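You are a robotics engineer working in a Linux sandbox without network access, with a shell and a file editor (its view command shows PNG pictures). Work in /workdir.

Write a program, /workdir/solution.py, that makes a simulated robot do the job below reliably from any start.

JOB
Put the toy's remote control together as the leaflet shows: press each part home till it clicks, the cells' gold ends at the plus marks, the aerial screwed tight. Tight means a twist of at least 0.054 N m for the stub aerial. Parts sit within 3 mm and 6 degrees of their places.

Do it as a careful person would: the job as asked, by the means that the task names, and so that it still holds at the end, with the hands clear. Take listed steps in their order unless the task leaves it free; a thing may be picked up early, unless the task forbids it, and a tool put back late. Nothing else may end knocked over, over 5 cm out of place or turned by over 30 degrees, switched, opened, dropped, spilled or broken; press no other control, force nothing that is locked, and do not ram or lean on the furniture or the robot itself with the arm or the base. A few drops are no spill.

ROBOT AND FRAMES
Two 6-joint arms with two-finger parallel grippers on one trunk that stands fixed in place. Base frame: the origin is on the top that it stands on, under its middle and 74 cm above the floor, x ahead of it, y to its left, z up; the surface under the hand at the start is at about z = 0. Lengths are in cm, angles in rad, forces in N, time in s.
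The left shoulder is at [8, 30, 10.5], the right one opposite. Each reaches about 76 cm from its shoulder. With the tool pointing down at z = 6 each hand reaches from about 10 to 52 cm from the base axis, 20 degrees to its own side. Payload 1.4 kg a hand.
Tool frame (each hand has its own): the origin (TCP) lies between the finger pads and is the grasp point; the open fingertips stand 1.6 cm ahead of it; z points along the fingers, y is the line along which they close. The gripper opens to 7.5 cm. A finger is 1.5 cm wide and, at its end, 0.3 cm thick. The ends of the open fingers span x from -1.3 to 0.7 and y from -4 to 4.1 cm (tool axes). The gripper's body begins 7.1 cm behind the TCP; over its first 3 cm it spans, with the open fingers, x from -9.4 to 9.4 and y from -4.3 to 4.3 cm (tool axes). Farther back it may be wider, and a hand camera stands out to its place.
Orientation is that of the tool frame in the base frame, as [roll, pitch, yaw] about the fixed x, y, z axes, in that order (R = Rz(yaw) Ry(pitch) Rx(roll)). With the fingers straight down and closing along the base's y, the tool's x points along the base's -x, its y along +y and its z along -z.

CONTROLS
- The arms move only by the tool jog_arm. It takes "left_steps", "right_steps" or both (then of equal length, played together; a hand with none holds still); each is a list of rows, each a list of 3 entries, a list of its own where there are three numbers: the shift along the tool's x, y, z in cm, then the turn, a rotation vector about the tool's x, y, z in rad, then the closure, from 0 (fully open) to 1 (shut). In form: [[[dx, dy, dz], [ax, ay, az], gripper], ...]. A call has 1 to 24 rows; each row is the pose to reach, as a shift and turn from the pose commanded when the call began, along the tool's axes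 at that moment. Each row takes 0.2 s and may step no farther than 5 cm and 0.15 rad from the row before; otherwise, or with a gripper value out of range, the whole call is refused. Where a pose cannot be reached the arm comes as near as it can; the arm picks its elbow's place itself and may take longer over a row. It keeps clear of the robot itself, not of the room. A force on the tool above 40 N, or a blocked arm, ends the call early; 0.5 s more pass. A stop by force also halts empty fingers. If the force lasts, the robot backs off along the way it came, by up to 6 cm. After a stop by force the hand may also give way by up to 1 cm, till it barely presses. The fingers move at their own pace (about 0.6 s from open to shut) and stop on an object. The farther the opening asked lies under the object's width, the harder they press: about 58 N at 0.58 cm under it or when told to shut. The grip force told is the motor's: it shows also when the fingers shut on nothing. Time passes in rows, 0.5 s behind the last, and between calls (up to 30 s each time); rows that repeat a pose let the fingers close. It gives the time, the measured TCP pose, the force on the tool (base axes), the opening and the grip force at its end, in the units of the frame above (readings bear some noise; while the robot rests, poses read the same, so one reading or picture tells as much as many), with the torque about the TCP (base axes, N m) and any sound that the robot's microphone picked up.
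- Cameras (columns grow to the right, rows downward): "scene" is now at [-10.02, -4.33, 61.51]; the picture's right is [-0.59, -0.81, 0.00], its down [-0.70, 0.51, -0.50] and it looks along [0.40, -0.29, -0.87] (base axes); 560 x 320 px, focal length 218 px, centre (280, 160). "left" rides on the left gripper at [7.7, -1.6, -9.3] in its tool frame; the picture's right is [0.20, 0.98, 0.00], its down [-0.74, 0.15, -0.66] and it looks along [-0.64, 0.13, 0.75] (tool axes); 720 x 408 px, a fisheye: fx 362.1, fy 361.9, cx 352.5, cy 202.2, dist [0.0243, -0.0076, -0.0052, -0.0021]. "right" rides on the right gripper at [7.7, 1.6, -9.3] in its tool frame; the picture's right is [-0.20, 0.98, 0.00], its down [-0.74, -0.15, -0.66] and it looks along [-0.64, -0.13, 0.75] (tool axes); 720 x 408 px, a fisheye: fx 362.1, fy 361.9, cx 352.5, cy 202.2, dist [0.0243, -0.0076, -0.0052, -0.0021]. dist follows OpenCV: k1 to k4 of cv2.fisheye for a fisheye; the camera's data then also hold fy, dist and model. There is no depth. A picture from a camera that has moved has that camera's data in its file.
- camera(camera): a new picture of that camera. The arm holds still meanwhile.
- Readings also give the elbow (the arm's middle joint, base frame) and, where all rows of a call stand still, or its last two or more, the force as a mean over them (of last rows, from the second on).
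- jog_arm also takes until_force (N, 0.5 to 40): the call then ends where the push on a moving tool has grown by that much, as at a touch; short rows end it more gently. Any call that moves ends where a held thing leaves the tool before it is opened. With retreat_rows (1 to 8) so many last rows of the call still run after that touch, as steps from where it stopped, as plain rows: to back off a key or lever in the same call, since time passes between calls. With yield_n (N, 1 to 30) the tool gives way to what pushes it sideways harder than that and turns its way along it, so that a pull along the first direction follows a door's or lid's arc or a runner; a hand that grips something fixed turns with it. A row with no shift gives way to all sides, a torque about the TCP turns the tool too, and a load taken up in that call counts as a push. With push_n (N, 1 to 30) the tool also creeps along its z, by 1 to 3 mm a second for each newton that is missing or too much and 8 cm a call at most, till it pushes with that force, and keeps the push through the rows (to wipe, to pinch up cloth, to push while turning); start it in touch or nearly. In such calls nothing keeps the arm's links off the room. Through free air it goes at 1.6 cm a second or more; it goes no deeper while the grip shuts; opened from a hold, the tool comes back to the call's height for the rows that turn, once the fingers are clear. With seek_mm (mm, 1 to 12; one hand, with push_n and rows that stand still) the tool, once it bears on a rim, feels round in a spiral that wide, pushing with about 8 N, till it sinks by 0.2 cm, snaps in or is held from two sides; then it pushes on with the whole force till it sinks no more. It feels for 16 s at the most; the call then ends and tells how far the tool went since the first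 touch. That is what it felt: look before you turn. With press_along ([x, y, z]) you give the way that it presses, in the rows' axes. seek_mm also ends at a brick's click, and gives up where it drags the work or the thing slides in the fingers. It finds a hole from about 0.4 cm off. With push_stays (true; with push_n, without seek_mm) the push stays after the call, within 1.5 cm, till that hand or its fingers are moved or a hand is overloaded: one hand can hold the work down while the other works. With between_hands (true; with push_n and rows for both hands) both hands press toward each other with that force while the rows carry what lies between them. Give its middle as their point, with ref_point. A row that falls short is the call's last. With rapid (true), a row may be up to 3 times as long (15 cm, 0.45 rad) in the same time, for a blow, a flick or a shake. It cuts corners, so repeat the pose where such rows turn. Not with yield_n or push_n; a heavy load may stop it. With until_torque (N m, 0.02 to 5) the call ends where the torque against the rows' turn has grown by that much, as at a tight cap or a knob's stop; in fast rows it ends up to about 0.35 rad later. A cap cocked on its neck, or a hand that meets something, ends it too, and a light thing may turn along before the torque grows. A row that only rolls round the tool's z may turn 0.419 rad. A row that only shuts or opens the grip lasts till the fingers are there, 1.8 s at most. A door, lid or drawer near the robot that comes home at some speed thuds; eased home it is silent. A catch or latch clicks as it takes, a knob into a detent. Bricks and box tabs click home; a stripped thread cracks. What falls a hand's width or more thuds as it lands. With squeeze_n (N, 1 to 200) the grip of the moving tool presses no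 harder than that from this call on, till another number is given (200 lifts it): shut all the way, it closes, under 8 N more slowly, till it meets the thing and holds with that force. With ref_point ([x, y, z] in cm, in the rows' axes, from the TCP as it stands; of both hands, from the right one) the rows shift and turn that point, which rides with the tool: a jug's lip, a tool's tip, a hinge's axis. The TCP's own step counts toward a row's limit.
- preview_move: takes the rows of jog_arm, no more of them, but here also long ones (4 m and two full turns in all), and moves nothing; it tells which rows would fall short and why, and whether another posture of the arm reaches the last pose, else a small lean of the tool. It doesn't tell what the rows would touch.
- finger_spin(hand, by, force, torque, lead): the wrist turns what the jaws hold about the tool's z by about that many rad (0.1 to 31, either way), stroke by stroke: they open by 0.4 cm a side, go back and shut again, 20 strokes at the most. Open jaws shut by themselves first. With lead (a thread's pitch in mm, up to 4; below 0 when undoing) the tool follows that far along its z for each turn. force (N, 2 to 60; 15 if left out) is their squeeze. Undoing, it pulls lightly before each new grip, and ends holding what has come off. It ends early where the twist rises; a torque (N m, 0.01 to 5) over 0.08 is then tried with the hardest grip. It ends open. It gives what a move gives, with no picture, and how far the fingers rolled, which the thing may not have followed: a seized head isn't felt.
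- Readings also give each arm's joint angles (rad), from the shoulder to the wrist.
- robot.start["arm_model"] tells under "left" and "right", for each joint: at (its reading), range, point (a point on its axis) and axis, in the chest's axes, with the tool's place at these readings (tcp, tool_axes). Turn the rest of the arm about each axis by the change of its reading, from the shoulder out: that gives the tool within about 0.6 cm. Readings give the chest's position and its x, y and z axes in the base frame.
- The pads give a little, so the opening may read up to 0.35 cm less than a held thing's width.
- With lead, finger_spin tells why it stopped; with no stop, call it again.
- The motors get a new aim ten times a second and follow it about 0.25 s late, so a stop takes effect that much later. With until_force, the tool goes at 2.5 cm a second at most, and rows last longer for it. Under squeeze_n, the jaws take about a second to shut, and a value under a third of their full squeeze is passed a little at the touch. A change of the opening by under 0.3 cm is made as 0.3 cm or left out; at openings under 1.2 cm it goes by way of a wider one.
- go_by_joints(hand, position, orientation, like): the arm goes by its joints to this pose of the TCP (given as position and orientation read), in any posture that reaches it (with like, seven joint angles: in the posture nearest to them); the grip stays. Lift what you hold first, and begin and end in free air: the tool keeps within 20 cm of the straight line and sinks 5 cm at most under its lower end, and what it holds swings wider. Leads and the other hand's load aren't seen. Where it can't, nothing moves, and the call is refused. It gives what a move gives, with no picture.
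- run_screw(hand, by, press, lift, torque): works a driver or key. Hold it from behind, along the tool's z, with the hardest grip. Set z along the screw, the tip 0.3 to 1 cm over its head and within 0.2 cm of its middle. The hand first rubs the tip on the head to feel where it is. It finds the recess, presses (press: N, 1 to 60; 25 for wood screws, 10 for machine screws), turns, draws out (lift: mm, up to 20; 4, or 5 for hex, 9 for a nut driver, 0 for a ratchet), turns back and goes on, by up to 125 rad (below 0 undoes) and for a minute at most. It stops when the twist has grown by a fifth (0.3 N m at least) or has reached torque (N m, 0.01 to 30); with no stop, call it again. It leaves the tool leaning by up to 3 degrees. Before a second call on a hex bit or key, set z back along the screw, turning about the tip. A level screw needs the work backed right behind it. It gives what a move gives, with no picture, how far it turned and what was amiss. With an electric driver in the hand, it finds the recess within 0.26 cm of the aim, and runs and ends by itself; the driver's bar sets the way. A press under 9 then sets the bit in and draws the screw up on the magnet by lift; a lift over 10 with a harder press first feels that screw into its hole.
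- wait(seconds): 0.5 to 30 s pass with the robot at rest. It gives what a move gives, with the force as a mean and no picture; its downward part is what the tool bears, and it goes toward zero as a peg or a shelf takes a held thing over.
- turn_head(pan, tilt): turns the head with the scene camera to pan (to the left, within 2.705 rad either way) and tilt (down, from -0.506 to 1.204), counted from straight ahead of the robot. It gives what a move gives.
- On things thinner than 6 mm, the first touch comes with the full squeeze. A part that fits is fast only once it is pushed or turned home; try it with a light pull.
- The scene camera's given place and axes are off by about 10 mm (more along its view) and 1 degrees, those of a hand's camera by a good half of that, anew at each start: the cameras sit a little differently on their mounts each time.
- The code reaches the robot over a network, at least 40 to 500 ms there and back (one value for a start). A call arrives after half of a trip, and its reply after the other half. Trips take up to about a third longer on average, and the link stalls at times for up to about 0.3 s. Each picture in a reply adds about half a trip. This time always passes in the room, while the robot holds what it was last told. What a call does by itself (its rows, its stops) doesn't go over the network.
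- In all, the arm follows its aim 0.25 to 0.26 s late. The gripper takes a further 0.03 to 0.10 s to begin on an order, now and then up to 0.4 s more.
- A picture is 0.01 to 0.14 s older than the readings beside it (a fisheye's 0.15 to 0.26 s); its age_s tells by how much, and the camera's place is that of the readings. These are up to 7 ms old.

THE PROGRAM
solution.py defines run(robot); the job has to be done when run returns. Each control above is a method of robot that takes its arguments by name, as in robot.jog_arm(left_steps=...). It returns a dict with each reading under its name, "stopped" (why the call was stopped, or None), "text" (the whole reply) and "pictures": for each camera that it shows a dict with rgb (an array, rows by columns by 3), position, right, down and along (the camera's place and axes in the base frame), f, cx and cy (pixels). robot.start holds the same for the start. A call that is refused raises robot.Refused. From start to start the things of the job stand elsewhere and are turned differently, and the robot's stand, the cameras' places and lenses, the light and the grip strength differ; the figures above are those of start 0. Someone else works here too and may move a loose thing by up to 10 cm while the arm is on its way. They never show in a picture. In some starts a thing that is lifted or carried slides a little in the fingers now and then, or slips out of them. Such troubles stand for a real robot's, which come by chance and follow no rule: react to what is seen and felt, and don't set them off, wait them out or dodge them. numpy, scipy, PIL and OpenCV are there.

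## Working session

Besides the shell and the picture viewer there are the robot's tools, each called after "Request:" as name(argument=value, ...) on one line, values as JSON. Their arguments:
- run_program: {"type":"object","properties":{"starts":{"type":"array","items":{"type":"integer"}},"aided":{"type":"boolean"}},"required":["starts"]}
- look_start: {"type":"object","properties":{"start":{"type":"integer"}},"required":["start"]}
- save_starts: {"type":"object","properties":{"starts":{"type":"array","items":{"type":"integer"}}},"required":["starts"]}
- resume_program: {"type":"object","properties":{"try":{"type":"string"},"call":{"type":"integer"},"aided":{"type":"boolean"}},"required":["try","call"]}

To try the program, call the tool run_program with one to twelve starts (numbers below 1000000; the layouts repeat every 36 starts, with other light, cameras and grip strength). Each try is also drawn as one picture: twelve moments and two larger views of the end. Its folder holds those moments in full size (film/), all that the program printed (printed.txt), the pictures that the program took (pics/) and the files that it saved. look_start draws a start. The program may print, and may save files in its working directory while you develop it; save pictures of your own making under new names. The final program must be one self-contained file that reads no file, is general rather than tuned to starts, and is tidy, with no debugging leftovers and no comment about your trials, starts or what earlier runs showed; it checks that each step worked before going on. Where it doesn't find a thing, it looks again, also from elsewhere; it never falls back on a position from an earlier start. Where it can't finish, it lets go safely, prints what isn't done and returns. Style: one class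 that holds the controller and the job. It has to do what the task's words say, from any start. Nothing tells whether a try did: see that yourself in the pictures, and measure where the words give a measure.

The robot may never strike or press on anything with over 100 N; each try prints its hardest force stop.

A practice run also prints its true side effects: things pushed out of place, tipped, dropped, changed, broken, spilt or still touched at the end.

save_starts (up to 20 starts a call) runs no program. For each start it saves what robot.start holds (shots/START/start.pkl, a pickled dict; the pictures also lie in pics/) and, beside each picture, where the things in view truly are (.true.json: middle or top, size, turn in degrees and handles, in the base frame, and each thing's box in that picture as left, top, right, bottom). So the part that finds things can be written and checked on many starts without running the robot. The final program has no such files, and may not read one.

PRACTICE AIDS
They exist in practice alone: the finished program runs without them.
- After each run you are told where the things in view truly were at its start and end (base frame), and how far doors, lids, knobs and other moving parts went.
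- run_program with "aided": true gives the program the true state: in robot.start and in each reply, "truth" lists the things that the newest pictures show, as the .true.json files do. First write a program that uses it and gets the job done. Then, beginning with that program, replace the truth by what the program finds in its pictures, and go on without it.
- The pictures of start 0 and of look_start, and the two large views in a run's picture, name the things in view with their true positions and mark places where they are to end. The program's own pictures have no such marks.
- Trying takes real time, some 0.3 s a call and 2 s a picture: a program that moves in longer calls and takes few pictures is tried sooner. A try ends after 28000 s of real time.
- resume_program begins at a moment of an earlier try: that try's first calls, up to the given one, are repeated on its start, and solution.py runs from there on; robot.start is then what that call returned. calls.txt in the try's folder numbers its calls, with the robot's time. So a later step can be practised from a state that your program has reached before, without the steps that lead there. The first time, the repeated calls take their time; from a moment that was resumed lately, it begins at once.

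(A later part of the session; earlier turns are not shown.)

```bash
cd /workdir && ls -la . dev src runs pics | head -150 && cat src/a_geom.py
```

```text
.:
total 40
drwxr-xr-x  8 agent agent 4096 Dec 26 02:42 .
drwxr-xr-x 22 root  root  4096 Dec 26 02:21 ..
drwxr-xr-x  2 agent agent 4096 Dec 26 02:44 dev
drwxr-xr-x  2 agent agent 4096 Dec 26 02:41 pics
drwxr-xr-x 15 agent agent 4096 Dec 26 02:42 runs
drwxr-xr-x 38 agent agent 4096 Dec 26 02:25 shots
-rw-r--r--  1 agent agent 6107 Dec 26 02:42 solution.py
drwxr-xr-x  2 agent agent 4096 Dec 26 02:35 src
drwxr-xr-x  3 agent agent 4096 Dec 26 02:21 start0

dev:
total 480
drwxr-xr-x 2 agent agent   4096 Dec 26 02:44 .
drwxr-xr-x 8 agent agent   4096 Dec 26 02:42 ..
-rw-r--r-- 1 agent agent   5007 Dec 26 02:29 base.py
-rw-r--r-- 1 agent agent   2735 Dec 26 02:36 case.pkl
-rw-r--r-- 1 agent agent    608 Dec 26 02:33 case_cams.npy
-rw-r--r-- 1 agent agent   5071 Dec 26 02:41 fit0.py
-rw-r--r-- 1 agent agent   7165 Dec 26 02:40 fit_battery-cell.pkl
-rw-r--r-- 1 agent agent  10285 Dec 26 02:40 fit_battery-cover.pkl
-rw-r--r-- 1 agent agent   8063 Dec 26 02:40 fit_circuit-board.pkl
-rw-r--r-- 1 agent agent  10669 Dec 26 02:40 fit_face-cover.pkl
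-rw-r--r-- 1 agent agent   3667 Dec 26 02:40 fit_horn-button.pkl
-rw-r--r-- 1 agent agent   6291 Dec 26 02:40 fit_lever-knob.pkl
-rw-r--r-- 1 agent agent   8067 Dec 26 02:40 fit_lever-switch.pkl
-rw-r--r-- 1 agent agent  13259 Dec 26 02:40 fit_parts-rest.pkl
-rw-r--r-- 1 agent agent   2791 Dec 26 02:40 fit_radio-module.pkl
-rw-r--r-- 1 agent agent  31424 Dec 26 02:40 fit_remote-control-case.pkl
-rw-r--r-- 1 agent agent   4985 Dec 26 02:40 fit_stub-aerial.pkl
-rw-r--r-- 1 agent agent 122284 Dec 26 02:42 fkdata.pkl
-rw-r--r-- 1 agent agent   2029 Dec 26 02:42 fkerr.py
-rw-r--r-- 1 agent agent   2442 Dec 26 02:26 kin.py
-rw-r--r-- 1 agent agent   1779 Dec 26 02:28 lay.py
-rw-r--r-- 1 agent agent    349 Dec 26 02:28 leaf.py
-rw-r--r-- 1 agent agent   6330 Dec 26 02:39 m_all.py
-rw-r--r-- 1 agent agent   2312 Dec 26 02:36 m_case.py
-rw-r--r-- 1 agent agent    585 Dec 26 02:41 m_case2.py
-rw-r--r-- 1 agent agent   1024 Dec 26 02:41 m_ref.py
-rw-r--r-- 1 agent agent    819 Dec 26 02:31 mont.py
-rw-r--r-- 1 agent agent    194 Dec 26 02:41 par_battery-cell.pkl
-rw-r--r-- 1 agent agent    148 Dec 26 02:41 par_battery-cover.pkl
-rw-r--r-- 1 agent agent    508 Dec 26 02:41 par_circuit-board.pkl
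-rw-r--r-- 1 agent agent    340 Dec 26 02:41 par_face-cover.pkl
-rw-r--r-- 1 agent agent    219 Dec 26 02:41 par_horn-button.pkl
-rw-r--r-- 1 agent agent    172 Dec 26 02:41 par_lever-knob.pkl
-rw-r--r-- 1 agent agent    340 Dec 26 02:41 par_lever-switch.pkl
-rw-r--r-- 1 agent agent    148 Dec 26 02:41 par_parts-rest.pkl
-rw-r--r-- 1 agent agent    148 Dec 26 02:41 par_radio-module.pkl
-rw-r--r-- 1 agent agent    266 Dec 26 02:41 par_stub-aerial.pkl
-rw-r--r-- 1 agent agent    460 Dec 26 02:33 pick.py
-rw-r--r-- 1 agent agent   1607 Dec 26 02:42 sweep.py
-rw-r--r-- 1 agent agent  58732 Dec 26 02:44 sweep_21.pkl
-rw-r--r-- 1 agent agent  58732 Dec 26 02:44 sweep_3.pkl

pics:
total 12160
drwxr-xr-x 2 agent agent    4096 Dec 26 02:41 .
drwxr-xr-x 8 agent agent    4096 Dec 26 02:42 ..
-rw-r--r-- 1 agent agent  152815 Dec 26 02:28 layouts.png
-rw-r--r-- 1 agent agent 1439973 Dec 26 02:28 leaf0.png
-rw-r--r-- 1 agent agent 1492671 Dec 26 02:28 leaf1.png
-rw-r--r-- 1 agent agent 1469507 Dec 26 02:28 leaf2.png
-rw-r--r-- 1 agent agent  366366 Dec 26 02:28 leaf3.png
-rw-r--r-- 1 agent agent 2621192 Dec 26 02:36 m.png
-rw-r--r-- 1 agent agent 1411715 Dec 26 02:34 m2.png
-rw-r--r-- 1 agent agent 2171094 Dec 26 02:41 ref_circuit-board.png
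-rw-r--r-- 1 agent agent 1300135 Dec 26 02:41 ref_lever-switch.png

runs:
total 60
drwxr-xr-x 15 agent agent 4096 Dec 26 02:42 .
drwxr-xr-x  8 agent agent 4096 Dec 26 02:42 ..
drwxr-xr-x  3 agent agent 4096 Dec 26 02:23 002_start1
drwxr-xr-x  4 agent agent 4096 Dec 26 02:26 004_start0
drwxr-xr-x  4 agent agent 4096 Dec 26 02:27 005_start0
drwxr-xr-x  4 agent agent 4096 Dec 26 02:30 006_start0
drwxr-xr-x  4 agent agent 4096 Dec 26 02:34 007_start23
drwxr-xr-x  4 agent agent 4096 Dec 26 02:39 008_start21
drwxr-xr-x  4 agent agent 4096 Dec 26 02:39 008_start25
drwxr-xr-x  4 agent agent 4096 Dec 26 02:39 008_start3
drwxr-xr-x  4 agent agent 4096 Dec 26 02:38 008_start32
drwxr-xr-x  4 agent agent 4096 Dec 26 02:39 008_start35
drwxr-xr-x  4 agent agent 4096 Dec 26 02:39 008_start6
drwxr-xr-x  4 agent agent 4096 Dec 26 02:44 009_start21
drwxr-xr-x  4 agent agent 4096 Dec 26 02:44 009_start3

src:
total 16
drwxr-xr-x 2 agent agent 4096 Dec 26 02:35 .
drwxr-xr-x 8 agent agent 4096 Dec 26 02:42 ..
-rw-r--r-- 1 agent agent 7897 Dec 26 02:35 a_geom.py
"""Assembles the toy's remote control with two arms and their cameras.

Lengths are in cm and angles in rad. Poses are 4 x 4 matrices. Every part has a
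solid model whose edges are fitted to the hand cameras' pictures; the part in the
fingers is steered to its seat by what one picture shows of both.
"""
from types import SimpleNamespace as Rec

import cv2
import numpy as np
from scipy.optimize import least_squares
from scipy.spatial import ConvexHull
from scipy.spatial.transform import Rotation

PI = np.pi
EX, EY, EZ = np.eye(3)


# ---------------------------------------------------------------- rigid motions

def unit(v):
    v = np.asarray(v, float)
    return v / (np.linalg.norm(v, axis=-1, keepdims=True) + 1e-12)


def wrap(angle, period=2 * PI):
    return (angle + period / 2) % period - period / 2


def rotation(vector):
    return cv2.Rodrigues(np.asarray(vector, float))[0]


def rotvec(matrix):
    return Rotation.from_matrix(matrix).as_rotvec()


def pose(position=(0, 0, 0), turn=None):
    T = np.eye(4)
    T[:3, 3] = position
    if turn is not None:
        T[:3, :3] = turn if np.ndim(turn) == 2 else rotation(turn)
    return T


def flat(x, y, z=0.0, yaw=0.0):
    return pose((x, y, z), yaw * EZ)


def inverse(T):
    return pose(-T[:3, :3].T @ T[:3, 3], T[:3, :3].T)


def carry(T, points):
    return np.asarray(points, float) @ T[:3, :3].T + T[:3, 3]


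def nudge(T, twist):
    """T shifted and turned along its own axes."""
    return T @ pose(twist[:3], twist[3:])


def offset(A, B):
    """The twist that nudges A onto B."""
    D = inverse(A) @ B
    return np.r_[D[:3, 3], rotvec(D[:3, :3])]


def yaw_of(T):
    return np.arctan2(T[1, 0], T[0, 0])


def shifted(T, shift):
    return pose(shift) @ T


def outline(T, half):
    """The corners of a rectangle about T, seen from above."""
    corners = np.array([[1, 1, 0], [-1, 1, 0], [-1, -1, 0], [1, -1, 0]]) * [half[0], half[1], 0]
    return carry(T, corners)[:, :2]


# ---------------------------------------------------------------- solid models

def loft(low, high, tag, curved=False):
    """The convex solid between two polygons that have as many corners."""
    low, high = np.asarray(low, float), np.asarray(high, float)
    corners = np.vstack([low, high])
    centre = corners.mean(0)
    low_next, high_next = np.roll(low, -1, 0), np.roll(high, -1, 0)
    caps = [np.cross(ring, np.roll(ring, -1, 0)).sum(0) for ring in (low, high)]
    normals = unit(np.vstack([np.cross(high_next - low, high - low_next)] + caps))
    anchors = np.vstack([(low + high + low_next + high_next) / 4, low.mean(0), high.mean(0)])
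    normals *= np.sign(((anchors - centre) * normals).sum(1))[:, None]
    return Rec(low=low, high=high, low_next=low_next, high_next=high_next, tag=tag, curved=curved,
               normals=normals, reach=(normals * anchors).sum(1), centre=centre,
               radius=np.linalg.norm(corners - centre, axis=1).max())


def prism(polygon, z0, z1, tag):
    return loft([(x, y, z0) for x, y in polygon], [(x, y, z1) for x, y in polygon], tag)


def block(x, y, length, width, z0, z1, tag):
    return prism(outline(flat(x, y), (length / 2, width / 2)), z0, z1, tag)


def rod(x, y, radius, z0, z1, tag, top=None):
    count = 32 if radius > 0.4 else 14
    angles = np.arange(count) * 2 * PI / count
    ring = np.c_[np.cos(angles), np.sin(angles), np.zeros(count)] * (1 + (PI / count) ** 2 / 3)
    return loft(ring * radius + (x, y, z0), ring * (top or radius) + (x, y, z1), tag, True)


def moved(T, solids):
    return [loft(carry(T, s.low), carry(T, s.high), s.tag, s.curved) for s in solids]


def cast(scene, rays):
    """Depth, surface tag, normal and body number at the first hit of each camera ray."""
    depth = np.full(len(rays), np.inf)
    tags = np.full(len(rays), TABLE)
    normals = np.zeros((len(rays), 3))
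    bodies = np.full(len(rays), -1)
    for number, (solids, T) in enumerate(scene):
        eye = inverse(T)[:3, 3]
        local = rays @ T[:3, :3]
        for s in solids:
            towards = s.centre - eye
            near = np.flatnonzero(local @ towards > np.sqrt(max(towards @ towards - s.radius ** 2, 0)))
            if not len(near):
                continue
            slope = local[near] @ s.normals.T
            t = (s.reach - s.normals @ eye) / np.where(slope == 0, 1e-12, slope)
            entering = np.where(slope < 0, t, -np.inf)
            t_in = entering.max(1)
            hit = (t_in < np.where(slope >= 0, t, np.inf).min(1)) & (t_in > 0) & (t_in < depth[near] - 1e-4)
            near = near[hit]
            depth[near], tags[near], bodies[near] = t_in[hit], s.tag, number
            normals[near] = s.normals[entering[hit].argmax(1)] @ T[:3, :3].T
    return depth, tags, normals, bodies


def edge_points(solids, eye, spacing):
    """Points, with their directions, on the edges of the solids that face the eye."""
    starts, ends = [], []
    for s in solids:
        front = s.normals @ eye > s.reach
        side, before = front[:-2], np.roll(front[:-2], 1)
        upright = side ^ before if s.curved else side | before
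        for a, b, keep in ((s.low, s.low_next, side | front[-2]), (s.high, s.high_next, side | front[-1]),
                           (s.low, s.high, upright)):
            starts.append(a[keep])
            ends.append(b[keep])
    starts, spans = np.vstack(starts), np.vstack(ends) - np.vstack(starts)
    lengths = np.linalg.norm(spans, axis=1)
    total = np.r_[0, np.cumsum(lengths)]
    along = np.arange(spacing / 2, total[-1], spacing)
    edge = np.searchsorted(total, along, side="right") - 1
    share = (along - total[edge]) / lengths[edge]
    return starts[edge] + share[:, None] * spans[edge], unit(spans[edge])


# ---------------------------------------------------------------- cameras

def project(lens, points):
    """Pixels of points given in the camera's frame."""
    radius = np.hypot(points[..., 0], points[..., 1]) + 1e-12
    if lens.dist is None:
        scale = 1 / np.maximum(points[..., 2], 1e-3)
    else:
        angle = np.arctan2(radius, points[..., 2])
        scale = angle * np.polyval(np.r_[lens.dist[::-1], 1], np.minimum(angle, 1.25) ** 2) / radius
    return points[..., :2] * scale[..., None] * lens.focal + lens.centre


def rays_of(lens, pixels):
    xy = (np.asarray(pixels, float) - lens.centre) / lens.focal
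    if lens.dist is None:
        return unit(np.concatenate([xy, np.ones_like(xy[..., :1])], -1))
    radius = np.linalg.norm(xy, axis=-1, keepdims=True)
    angle = radius
    for _ in range(6):
        angle = radius / np.polyval(np.r_[lens.dist[::-1], 1], np.minimum(angle, 1.25) ** 2)
    return np.concatenate([unit(xy) * np.sin(angle), np.cos(angle)], -1)


def on_plane(lens, camera, pixels, height=0.0):
    """Where the rays through the pixels meet a level plane."""
    rays = rays_of(lens, pixels) @ camera[:3, :3].T
    return camera[:3, 3] + rays * ((height - camera[2, 3]) / np.minimum(rays[..., 2:], -1e-3))


def in_frame(lens, pixels, margin=2):
    return ((pixels >= margin) & (pixels <= lens.size - 1 - margin)).all(-1)


def lens_of(picture):
    dist = np.array(picture["dist"], float) if picture.get("dist") is not None else None
    return Rec(focal=np.array([picture["f"], picture.get("fy") or picture["f"]], float), dist=dist,
               centre=np.array([picture["cx"], picture["cy"]], float), size=np.array(picture["rgb"].shape[1::-1]))


def camera_of(picture):
    axes = np.array([picture["right"], picture["down"], picture["along"]], float).T
    return pose(picture["position"], Rotation.from_matrix(axes).as_matrix())


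def sample(image, pixels):
    pixels = np.asarray(pixels, np.float32)
    grid = pixels.reshape(-1, pixels.shape[-2], 2)
    found = cv2.remap(image, grid, None, cv2.INTER_LINEAR, borderMode=cv2.BORDER_REPLICATE)
    return found.reshape(pixels.shape[:-1] + image.shape[2:])
```

```bash
cd /workdir && cat dev/base.py && cat dev/m_case.py dev/m_all.py
```

```text
import numpy as np, cv2, pickle, time
from scipy.spatial.transform import Rotation as Rot

def rv(v): return Rot.from_rotvec(np.asarray(v,float)).as_matrix()
def vr(R): return Rot.from_matrix(R).as_rotvec()
def unit(v):
    v=np.asarray(v,float); return v/np.linalg.norm(v)
def Rz(a): return rv([0,0,a])
def Ry(a): return rv([0,a,0])
def Rx(a): return rv([a,0,0])
DOWN=np.diag([-1.,1,-1])
def rod(a,t):
    K=np.array([[0,-a[2],a[1]],[a[2],0,-a[0]],[-a[1],a[0],0]])
    return np.eye(3)+np.sin(t)*K+(1-np.cos(t))*K@K
class Arm:
    IDX=[0,1,3,4,5,6]
    def __init__(s,m,chest):
        I=s.IDX
        s.q0=np.array(m['at'])[I]; s.lim=np.array(m['range'])[I]+[0.02,-0.02]
        s.pt=np.array(m['point'])[I]+chest; a=np.array(m['axis'])[I]; s.ax=a/np.linalg.norm(a,axis=1)[:,None]
        s.p0=np.array(m['tcp'])+chest; U,_,V=np.linalg.svd(np.array(m['tool_axes']).T); s.R0=U@V
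    def fk(s,q,full=False):
        R=np.eye(3); t=np.zeros(3); P=[];A=[]
        for i in range(6):
            P.append(R@s.pt[i]+t); A.append(R@s.ax[i])
            Q=rod(s.ax[i],q[i]-s.q0[i])
            t=t+R@(s.pt[i]-Q@s.pt[i]); R=R@Q
        p=R@s.p0+t
        if full: return p,R@s.R0,np.array(P),np.array(A)
        return p,R@s.R0
    def ik(s,p,R,q=None,it=40):
        if q is None:
            q=np.array([np.arctan2(p[1]-s.pt[0,1],p[0]-s.pt[0,0])*s.ax[0,2],0.2,1.6,1.0,1.57,0])
            w=vr(s.fk(q)[1].T@R); _,Rc,_,A=s.fk(q,True)
            q[5]=np.clip(w[2]*(A[5]@Rc[:,2]),-2,2)
        q=np.array(q,float)
        for _ in range(it):
            pc,Rc,P,A=s.fk(q,True)
            e=np.r_[p-pc,20*vr(R@Rc.T)]
            if e@e<1e-5: break
            J=np.vstack([np.cross(A,pc-P).T,20*A.T])
            d=np.linalg.solve(J.T@J+0.05*np.eye(6),J.T@e)
            d*=min(1,0.5/np.abs(d).max())
            q=np.clip(q+d,s.lim[:,0],s.lim[:,1])
        return q,np.linalg.norm(e)
CAM={'right':np.array([7.7,1.6,-9.3]),'left':np.array([7.7,-1.6,-9.3])}
class Base:
    def __init__(s,robot):
        s.robot=robot; s.r=robot.start
        s.arm={h:Arm(s.r['arm_model'][h],np.array([0,0,10.5])) for h in CAM}
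        s.cmd={h:s.pose(h) for h in CAM}
        s.grip={'left':0.,'right':0.}
        s.n=0
    def pose(s,h):
        return np.array(s.r[h+'_position'],float), Rot.from_euler('xyz',s.r[h+'_orientation']).as_matrix()
    def q(s,h): return np.array(s.r[h+'_joint angles'])[Arm.IDX]
    def play(s,h,poses,quiet=False,**kw):
        for k in range(0,len(poses),24):
            pc,Rc=s.cmd[h]
            rows=[[(Rc.T@(p-pc)).tolist(),vr(Rc.T@R).tolist(),float(s.grip[h])] for p,R in poses[k:k+24]]
            s.r=s.robot.jog_arm(**{h+'_steps':rows},**kw)
            s.cmd[h]=poses[k:k+24][-1]
            extra=[l for l in s.r['text'].split('\n') if not l.startswith(('t:','left_','right_','chest','head','left joints','right joints'))]
            if extra: print('  !!',s.r['stopped'],extra)
            if s.r['stopped'] or 'out of reach' in s.r['text']:
                s.cmd[h]=s.pose(h); break
        pm,Rm=s.pose(h); p,R=poses[-1]
        if not quiet: print(h,'cmd',np.round(p,2),'err',np.round(pm-p,2),np.round(np.degrees(vr(Rm@R.T)),2),'F',s.r[h+'_ft_force'],'open',s.r[h+'_opening'],'t',s.r['t'])
        return s.r
    def move(s,h,p,R=None,grip=None,step=4.0,turn=0.13,hold=0,**kw):
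        p0,R0=s.cmd[h]
        p=np.asarray(p,float); R=R0 if R is None else R
        if grip is not None: s.grip[h]=grip
        w=vr(R0.T@R)
        n=max(1,int(np.ceil(max(np.linalg.norm(p-p0)/step,np.linalg.norm(w)/turn))))
        return s.play(h,[(p0+(p-p0)*i/n,R0@rv(w*i/n)) for i in range(1,n+1)]+[(p,R)]*hold,**kw)
    def jmove(s,h,p,R,**kw):
        A=s.arm[h]; q1,e=A.ik(p,R)
        if e>0.05: print('unreachable',p); return None
        q0=A.ik(*s.cmd[h],s.q(h))[0]
        n=1
        while True:
            P=[s.cmd[h]]+[A.fk(q0+(q1-q0)*i/n) for i in range(1,n+1)]
            if all(np.linalg.norm(a[0]-b[0])<4.5 and np.linalg.norm(vr(a[1].T@b[1]))<0.14 for a,b in zip(P,P[1:])): break
            n+=1
        return s.play(h,P[1:],**kw)
    def snap(s,cam,tag=''):
        r=s.robot.camera(camera=cam)
        pickle.dump(dict(r=r,prev=s.r,cmd=s.cmd),open(f'snap{s.n:03d}_{cam}{tag}.pkl','wb')); s.n+=1
        return r
    def view_pose(s,h,tgt,az,pitch,dist,up=0.25):
        sg=1 if h=='right' else -1
        R=Rz(az)@Ry(pitch)@DOWN
        look=R@unit(np.array([-0.64,-0.13*sg,0.75])-up*np.array([-0.74,-0.15*sg,-0.66]))
        return np.asarray(tgt)-look*dist-R@CAM[h],R
    def view(s,h,tgt,az,pitch,zmin,tag,up=0.25,safe=10):
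        for dist in np.arange(8,25,0.5):
            p,R=s.view_pose(h,tgt,az,pitch,dist,up)
            if p[2]>zmin: break
        hi=np.array([p[0],p[1],max(p[2],safe)])
        if s.arm[h].ik(p,R)[1]>0.05 or s.arm[h].ik(hi,R)[1]>0.05: print('skip',tag,az,pitch); return
        pc,Rc=s.cmd[h]
        if pc[2]<safe-0.1: s.move(h,[pc[0],pc[1],safe],quiet=True)
        s.jmove(h,hi,R,quiet=True); s.move(h,p,hold=1)
        s.snap(h,'_'+tag)
exec(open('/workdir/dev/fit0.py').read())
PC=dict(W=6.2,H=1.1,ledge=6.35,wall=0.2,floor=0.2,dy=-0.7,dw=0.2,dH=1.1,yb=1.17,yc=-1.9,postx=5.6,postr=0.4,postH=1.1,pinr=0.17,pinH=1.65,midr=0.33,pegx=6.9,pegr=0.2,pegH=1.6,studr=0.22,studH=3.4,
 tabx=5.6,tabl=0.45,tabw=1.0,tabH=1.45,tabT=1.7,s1=1.05,s2=4.55,sl=0.4,sH=0.45,sT=0.95,sw=0.25,labx=2.8,labl=3.0,labw=1.3,plusx=1.0,plusl=0.7,plusw=0.16,minl=0.7)
def case(q):
    q=Rec(**q); w=q.W/2
    S=[block(0,0,14.9,q.W-0.1,0,q.floor,NAVY),block(0,q.dy,14,q.dw,0,q.dH,NAVY),rod(0,q.yb,q.midr,q.floor,q.postH,NAVY),rod(q.pegx,q.yb,q.studr,q.H,q.studH,STEEL),rod(-q.pegx,q.yb,q.pegr,q.H,q.pegH,NAVY)]
    for g in (1,-1):
        S+=[block(g*(7.5+q.ledge)/2,0,7.5-q.ledge,q.W,0,q.H,NAVY),block(0,g*(w-q.wall/2),2*q.ledge,q.wall,0,q.H,NAVY),
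            rod(g*q.postx,q.yb,q.postr,q.floor,q.postH,NAVY),rod(g*q.postx,q.yb,q.pinr,q.postH,q.pinH,NAVY),rod(g*q.pegx,q.yc,q.pegr,q.H,q.pegH,NAVY),
            block(g*q.labx,q.yc,q.labl,q.labw,q.floor,q.floor+.01,LABEL),block(g*q.labx+q.plusx,q.yc,q.plusl,q.plusw,q.floor,q.floor+.02,RED),block(g*q.labx+q.plusx,q.yc,q.plusw,q.plusl,q.floor,q.floor+.02,RED),block(g*q.labx-q.plusx,q.yc,q.minl,q.plusw,q.floor,q.floor+.02,BLACK)]
        for x in (q.s1,q.s2):
            S+=[block(g*x,q.yc,q.sl,2.0,q.floor,q.sH,NAVY)]+[block(g*x,q.yc+k*(1-q.sw/2),q.sl,q.sw,q.floor,q.sT,NAVY) for k in (1,-1)]
    for x in (-q.tabx,0,q.tabx):
        b=block(x,q.yc,q.tabl,q.tabw,q.floor,q.tabH,NAVY)
        S+=[b,loft(b.high,block(x,q.yc,0.08,q.tabw,0,q.tabT,0).high,STEEL)]
    return S
if __name__=='__main__':
    views=[load('runs/006_start0',i)[1] for i in range(10)]
    c=np.load('dev/case_cams.npy').reshape(-1,6); Tc=flat(22.7,-13.3,0,np.radians(-19))
    T0=[inverse(pose(camera_of(p)[:3,3]+k[:3],rotation(k[3:])@camera_of(p)[:3,:3]))@Tc for p,k in zip(views,c)]
    place=lambda v,x:[nudge(T0[v],x[6*v:6*v+6])]
    par,x=joint_fit(case,PC,list(PC),views,place,np.zeros(60),np.tile([1,1,1,.1,.1,.1],10),Ws=(3,2,1.5,1.5),spacing=0.2)
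    M=case(par); pickle.dump((par,[place(v,x)[0] for v in range(10)]),open('dev/case.pkl','wb'))
    cv2.imwrite('pics/m.png',sheet([draw(views[v],[vis(lens_of(views[v]),M,place(v,x)[0],spacing=0.05)[1]],sc=4,crop=cr) for v,cr in ((7,[180,0,560,170]),(8,[250,0,630,200]),(9,[220,0,600,215]))]))
exec(open('/workdir/dev/m_case.py').read().split("if __name__")[0])
PC=pickle.load(open('/workdir/dev/case.pkl','rb'))[0]
def face(q):
    q=Rec(**q); H=q.H
    S=[block(0,0,15,q.W,0,H,ORANGE),rod(q.sx,0,q.sr,H,H+.005,HOLE),rod(0,0,q.br,H,H+.005,HOLE)]+[rod(g*q.lx,0,q.lr,H,H+.005,HOLE) for g in(1,-1)]
    for g in (1,-1):
        S+=[prism([(q.lx+g*q.a1,0),(q.lx+g*q.a0,q.aw),(q.lx+g*q.a0,-q.aw)],H,H+.005,BLACK),prism([(-q.lx,g*q.a1),(-q.lx+q.aw,g*q.a0),(-q.lx-q.aw,g*q.a0)],H,H+.005,BLACK)]
    return S
def lid(q): return [block(0,0,15,q['W'],0,q['H'],NAVY)]
def board(q):
    q=Rec(**q); t=q.t
    S=[block(0,0,12.2,q.W,0,t,GREEN),block(q.cx,0,q.cl,q.cw,t,q.cH,WHITE),rod(0,0,q.br,t,q.bH,BLACK)]
    for g in (1,-1):
        S+=[rod(g*q.hx,0,q.hr,t,t+.005,HOLE),rod(q.mx,g*q.my,q.pr,t,q.pH,STEEL)]+[rod(g*q.lx+i*q.px,j*q.py,q.pr,t,q.pH,STEEL) for i in(1,-1) for j in (1,-1)]
    return S
def rest(q):
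    q=Rec(**q)
    return [block(0,0,16,q.W,0,q.H,GREY)]
def switch(q):
    q=Rec(**q)
    return [block(0,0,2,q.W,0,q.H,WHITE),rod(0,0,q.br,q.H,q.bH,BLACK,q.bt),rod(0,0,q.lr,q.bH,q.lH,STEEL)]+[rod(i*q.px,j*q.py,q.hr,-.005,0,HOLE) for i in(1,-1) for j in (1,-1)]
def button(q):
    q=Rec(**q); return [rod(0,0,q.R,0,q.h,RED),rod(0,0,q.r,q.h,q.h2,RED),rod(0,0,q.r,q.h2,1.8,RED,q.rt)]
def module(q): return [block(0,0,q['L'],2.6,0,q['H'],SKY)]
def knob(q):
    q=Rec(**q); return [rod(0,0,0.75,0,q.h,BLACK),rod(0,0,0.75,q.h,q.H,BLACK,q.rt)]
def cell(q):
    q=Rec(**q); return [rod(0,0,q.r,-2.5,q.g,CELLG),rod(0,0,q.r,q.g,q.e,GOLD),rod(0,0,q.n,q.e,2.5,STEEL)]
def aerial(q):
    q=Rec(**q); return [rod(0,0,q.R,0,q.h,BLACK),rod(0,0,q.R,q.h,q.h2,BLACK,q.r),rod(0,0,q.r,q.h2,q.h3,BLACK,q.r2),rod(0,0,q.b*.7,7.2-2*q.b,7.2-1.5*q.b,RED,q.b),rod(0,0,q.b,7.2-1.5*q.b,7.2-.5*q.b,RED),rod(0,0,q.b,7.2-.5*q.b,7.2,RED,q.b*.5)]
def fing(g):
    out=[]
    for s in (1,-1):
        rings=[(1.7,-.7,.35,0,.25),(-1.5,-1.8,.8,0,.9),(-7,-5,1.4,0,2.6)]
        R=[[(x0,s*(g/2+y0),z),(x1,s*(g/2+y0),z),(x1,s*(g/2+y1),z),(x0,s*(g/2+y1),z)] for z,x0,x1,y0,y1 in rings]
        out+=[loft(a,b,FINGER) for a,b in zip(R,R[1:])]
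    return out
MOD={'remote-control-case':(case,PC),'face-cover':(face,dict(W=3.8,H=1.4,sx=6.88,sr=.28,br=.65,lx=4.2,lr=.65,a0=1.0,a1=1.5,aw=.28)),'battery-cover':(lid,dict(W=2.4,H=1.2)),
'parts-rest':(rest,dict(W=12.4,H=0.6)),
'circuit-board':(board,dict(W=2.9,t=.16,cx=1.9,cl=1.5,cw=2.0,cH=1.1,br=.2,bH=.7,hx=5.62,hr=.22,mx=-2.0,my=.7,pr=.15,pH=.65,lx=4.2,px=.55,py=.55)),
'lever-switch':(switch,dict(W=2.0,H=.9,br=.5,bt=.35,bH=1.15,lr=.2,lH=2.7,px=.55,py=.55,hr=.18)),'horn-button':(button,dict(R=.82,h=.6,r=.55,h2=1.65,rt=.42)),
'radio-module':(module,dict(L=1.3,H=.9)),'lever-knob':(knob,dict(h=1.0,H=1.2,rt=.6)),'battery-cell':(cell,dict(r=.71,g=1.0,e=2.4,n=.25)),
'stub-aerial':(aerial,dict(R=.7,h=1.5,h2=1.9,r=.35,r2=.25,h3=6.6,b=.35))}
def true_pose(t,flip=0):
    n=t['name']; x,y,z=t['centre']; a=np.radians(t['yaw'])+flip*PI
    if 'switch' in n: return flat(x,y,1,a)@pose(turn=PI/2*EX)@pose((0,0,-1.35))
    if 'cell' in n: return flat(x,y,z,a)@pose(turn=PI/2*EY)
    return flat(x,y,t['foot_top_z'][0],a)
def tool_of(r,h): return pose(r[h+'_position'],Rotation.from_euler('xyz',r[h+'_orientation']).as_matrix())
def snaps(name,runs):
    for f in sorted(sum([glob.glob(f'/workdir/runs/{r}/snap*_{name}.pkl') for r in runs],[])):
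        D=pickle.load(open(f,'rb')); h,p=list(D['r']['pictures'].items())[0]
        yield f,h,p,D
def coarse(p,M,T,others,span=70):
    lens=lens_of(p); img=cv2.GaussianBlur(np.sqrt(p['rgb'].astype(np.float32)/255),(0,0),1.5)
    G=np.dstack([cv2.Sobel(img,-1,1,0),cv2.Sobel(img,-1,0,1)])/8
    best=(-1,T)
    for it,(sp,st,yaws,ds) in enumerate(((span,3,(0,),(-.05,0,.05)),(9,1.5,(-.04,-.02,0,.02,.04),(-.04,-.02,0,.02,.04)))):
      T=best[1]; best=(-1,T)
      P,_,_,a,b,Dv=vis(lens,M,T,others,0.1); k=np.flatnonzero(a!=b); k=k[::max(1,len(k)//150)]; P,Dv=P[k],Dv[k]
      if len(P)<10: return -1,T
      c=carry(T,P.mean(0)); z=unit(c); u=unit(np.cross(EY,z)); v=np.cross(z,u)
      g=np.arange(-sp,sp+.1,st)/362; A,B=[i.ravel() for i in np.meshgrid(g,g)]
      Rs=Rotation.from_rotvec(A[:,None]*u+B[:,None]*v).as_matrix()
      for yw in yaws:
        for d in ds:
          T1=pose(c*(1+d))@pose(turn=yw*z)@pose(-c)@T; X=carry(T1,P); uv0=project(lens,X); t=unit(project(lens,X+.01*Dv@T1[:3,:3].T)-uv0)
          uv=project(lens,np.einsum('rij,pj->rpi',Rs,X)); gx=sample(np.ascontiguousarray(G[...,:3]),uv); gy=sample(np.ascontiguousarray(G[...,3:]),uv)
          s=np.minimum(np.linalg.norm(gx*t[:,1,None]-gy*t[:,0,None],axis=2)-np.linalg.norm(gx*t[:,0,None]+gy*t[:,1,None],axis=2),0.025).mean(1)/0.025
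          j=s.argmax()
          if s[j]>best[0]:
              T2=pose(turn=Rs[j])@T1; T2=pose(T2[:3,3]+T2[:3,:3]@P.mean(0)-T1[:3,:3]@P.mean(0),T1[:3,:3]); best=(s[j],T2)
    return best
def refine(p,M,T,others,Ws=(5,4,3,2,1.5),sig=(1,1,1,.05,.05,.05)):
    lens=lens_of(p); img=np.sqrt(p['rgb'].astype(np.float32)/255); T0=T
    for W in Ws:
        P,uv,n,a,b,_=vis(lens,M,T,others,0.12); off,w=match(img,uv,n,W); w=w*np.where(a!=b,1,0.5); tg=uv+off[:,None]*n
        s=least_squares(lambda x:np.r_[((project(lens,carry(nudge(T,x),P))-tg)*n).sum(1)*w,offset(T0,nudge(T,x))/sig*.5],np.zeros(6),loss='cauchy',f_scale=W/4,max_nfev=8); T=nudge(T,s.x)
    k=a!=b
    return T,np.mean((abs(off[k])<0.9)&(w[k]>0.1))
if __name__=='__main__':
    out=[]
    for name in sys.argv[1:]:
        build,par=MOD[name]; M=build(par); res=[]
        for f,h,p,D in snaps('circuit-board' if 'aerial' in name else name,['008_*']):
            C=camera_of(p); fg=[(fing(7.5),inverse(C)@tool_of(D['prev'],h))]; lens=lens_of(p)
            ts=[t for t in D['r']['truth'] if t['name'].replace(' ','-')==name]
            if not ts: continue
            t=min(ts,key=lambda t:np.linalg.norm(project(lens,carry(inverse(C),t['centre']))-(352,110)))
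            if np.linalg.norm(project(lens,carry(inverse(C),t['centre']))-(352,110))>(60 if 'aerial' not in name else 300): continue
            sc,T=coarse(p,M,inverse(C)@true_pose(t),fg)
            if sc<0: continue
            T,q=refine(p,M,T,fg); res.append(dict(f=f,h=h,T=T,q=q,true=true_pose(t),sc=sc))
        print(name,len(res),np.round([r['q'] for r in res],2))
        pickle.dump(res,open(f'/workdir/dev/fit_{name}.pkl','wb'))
```

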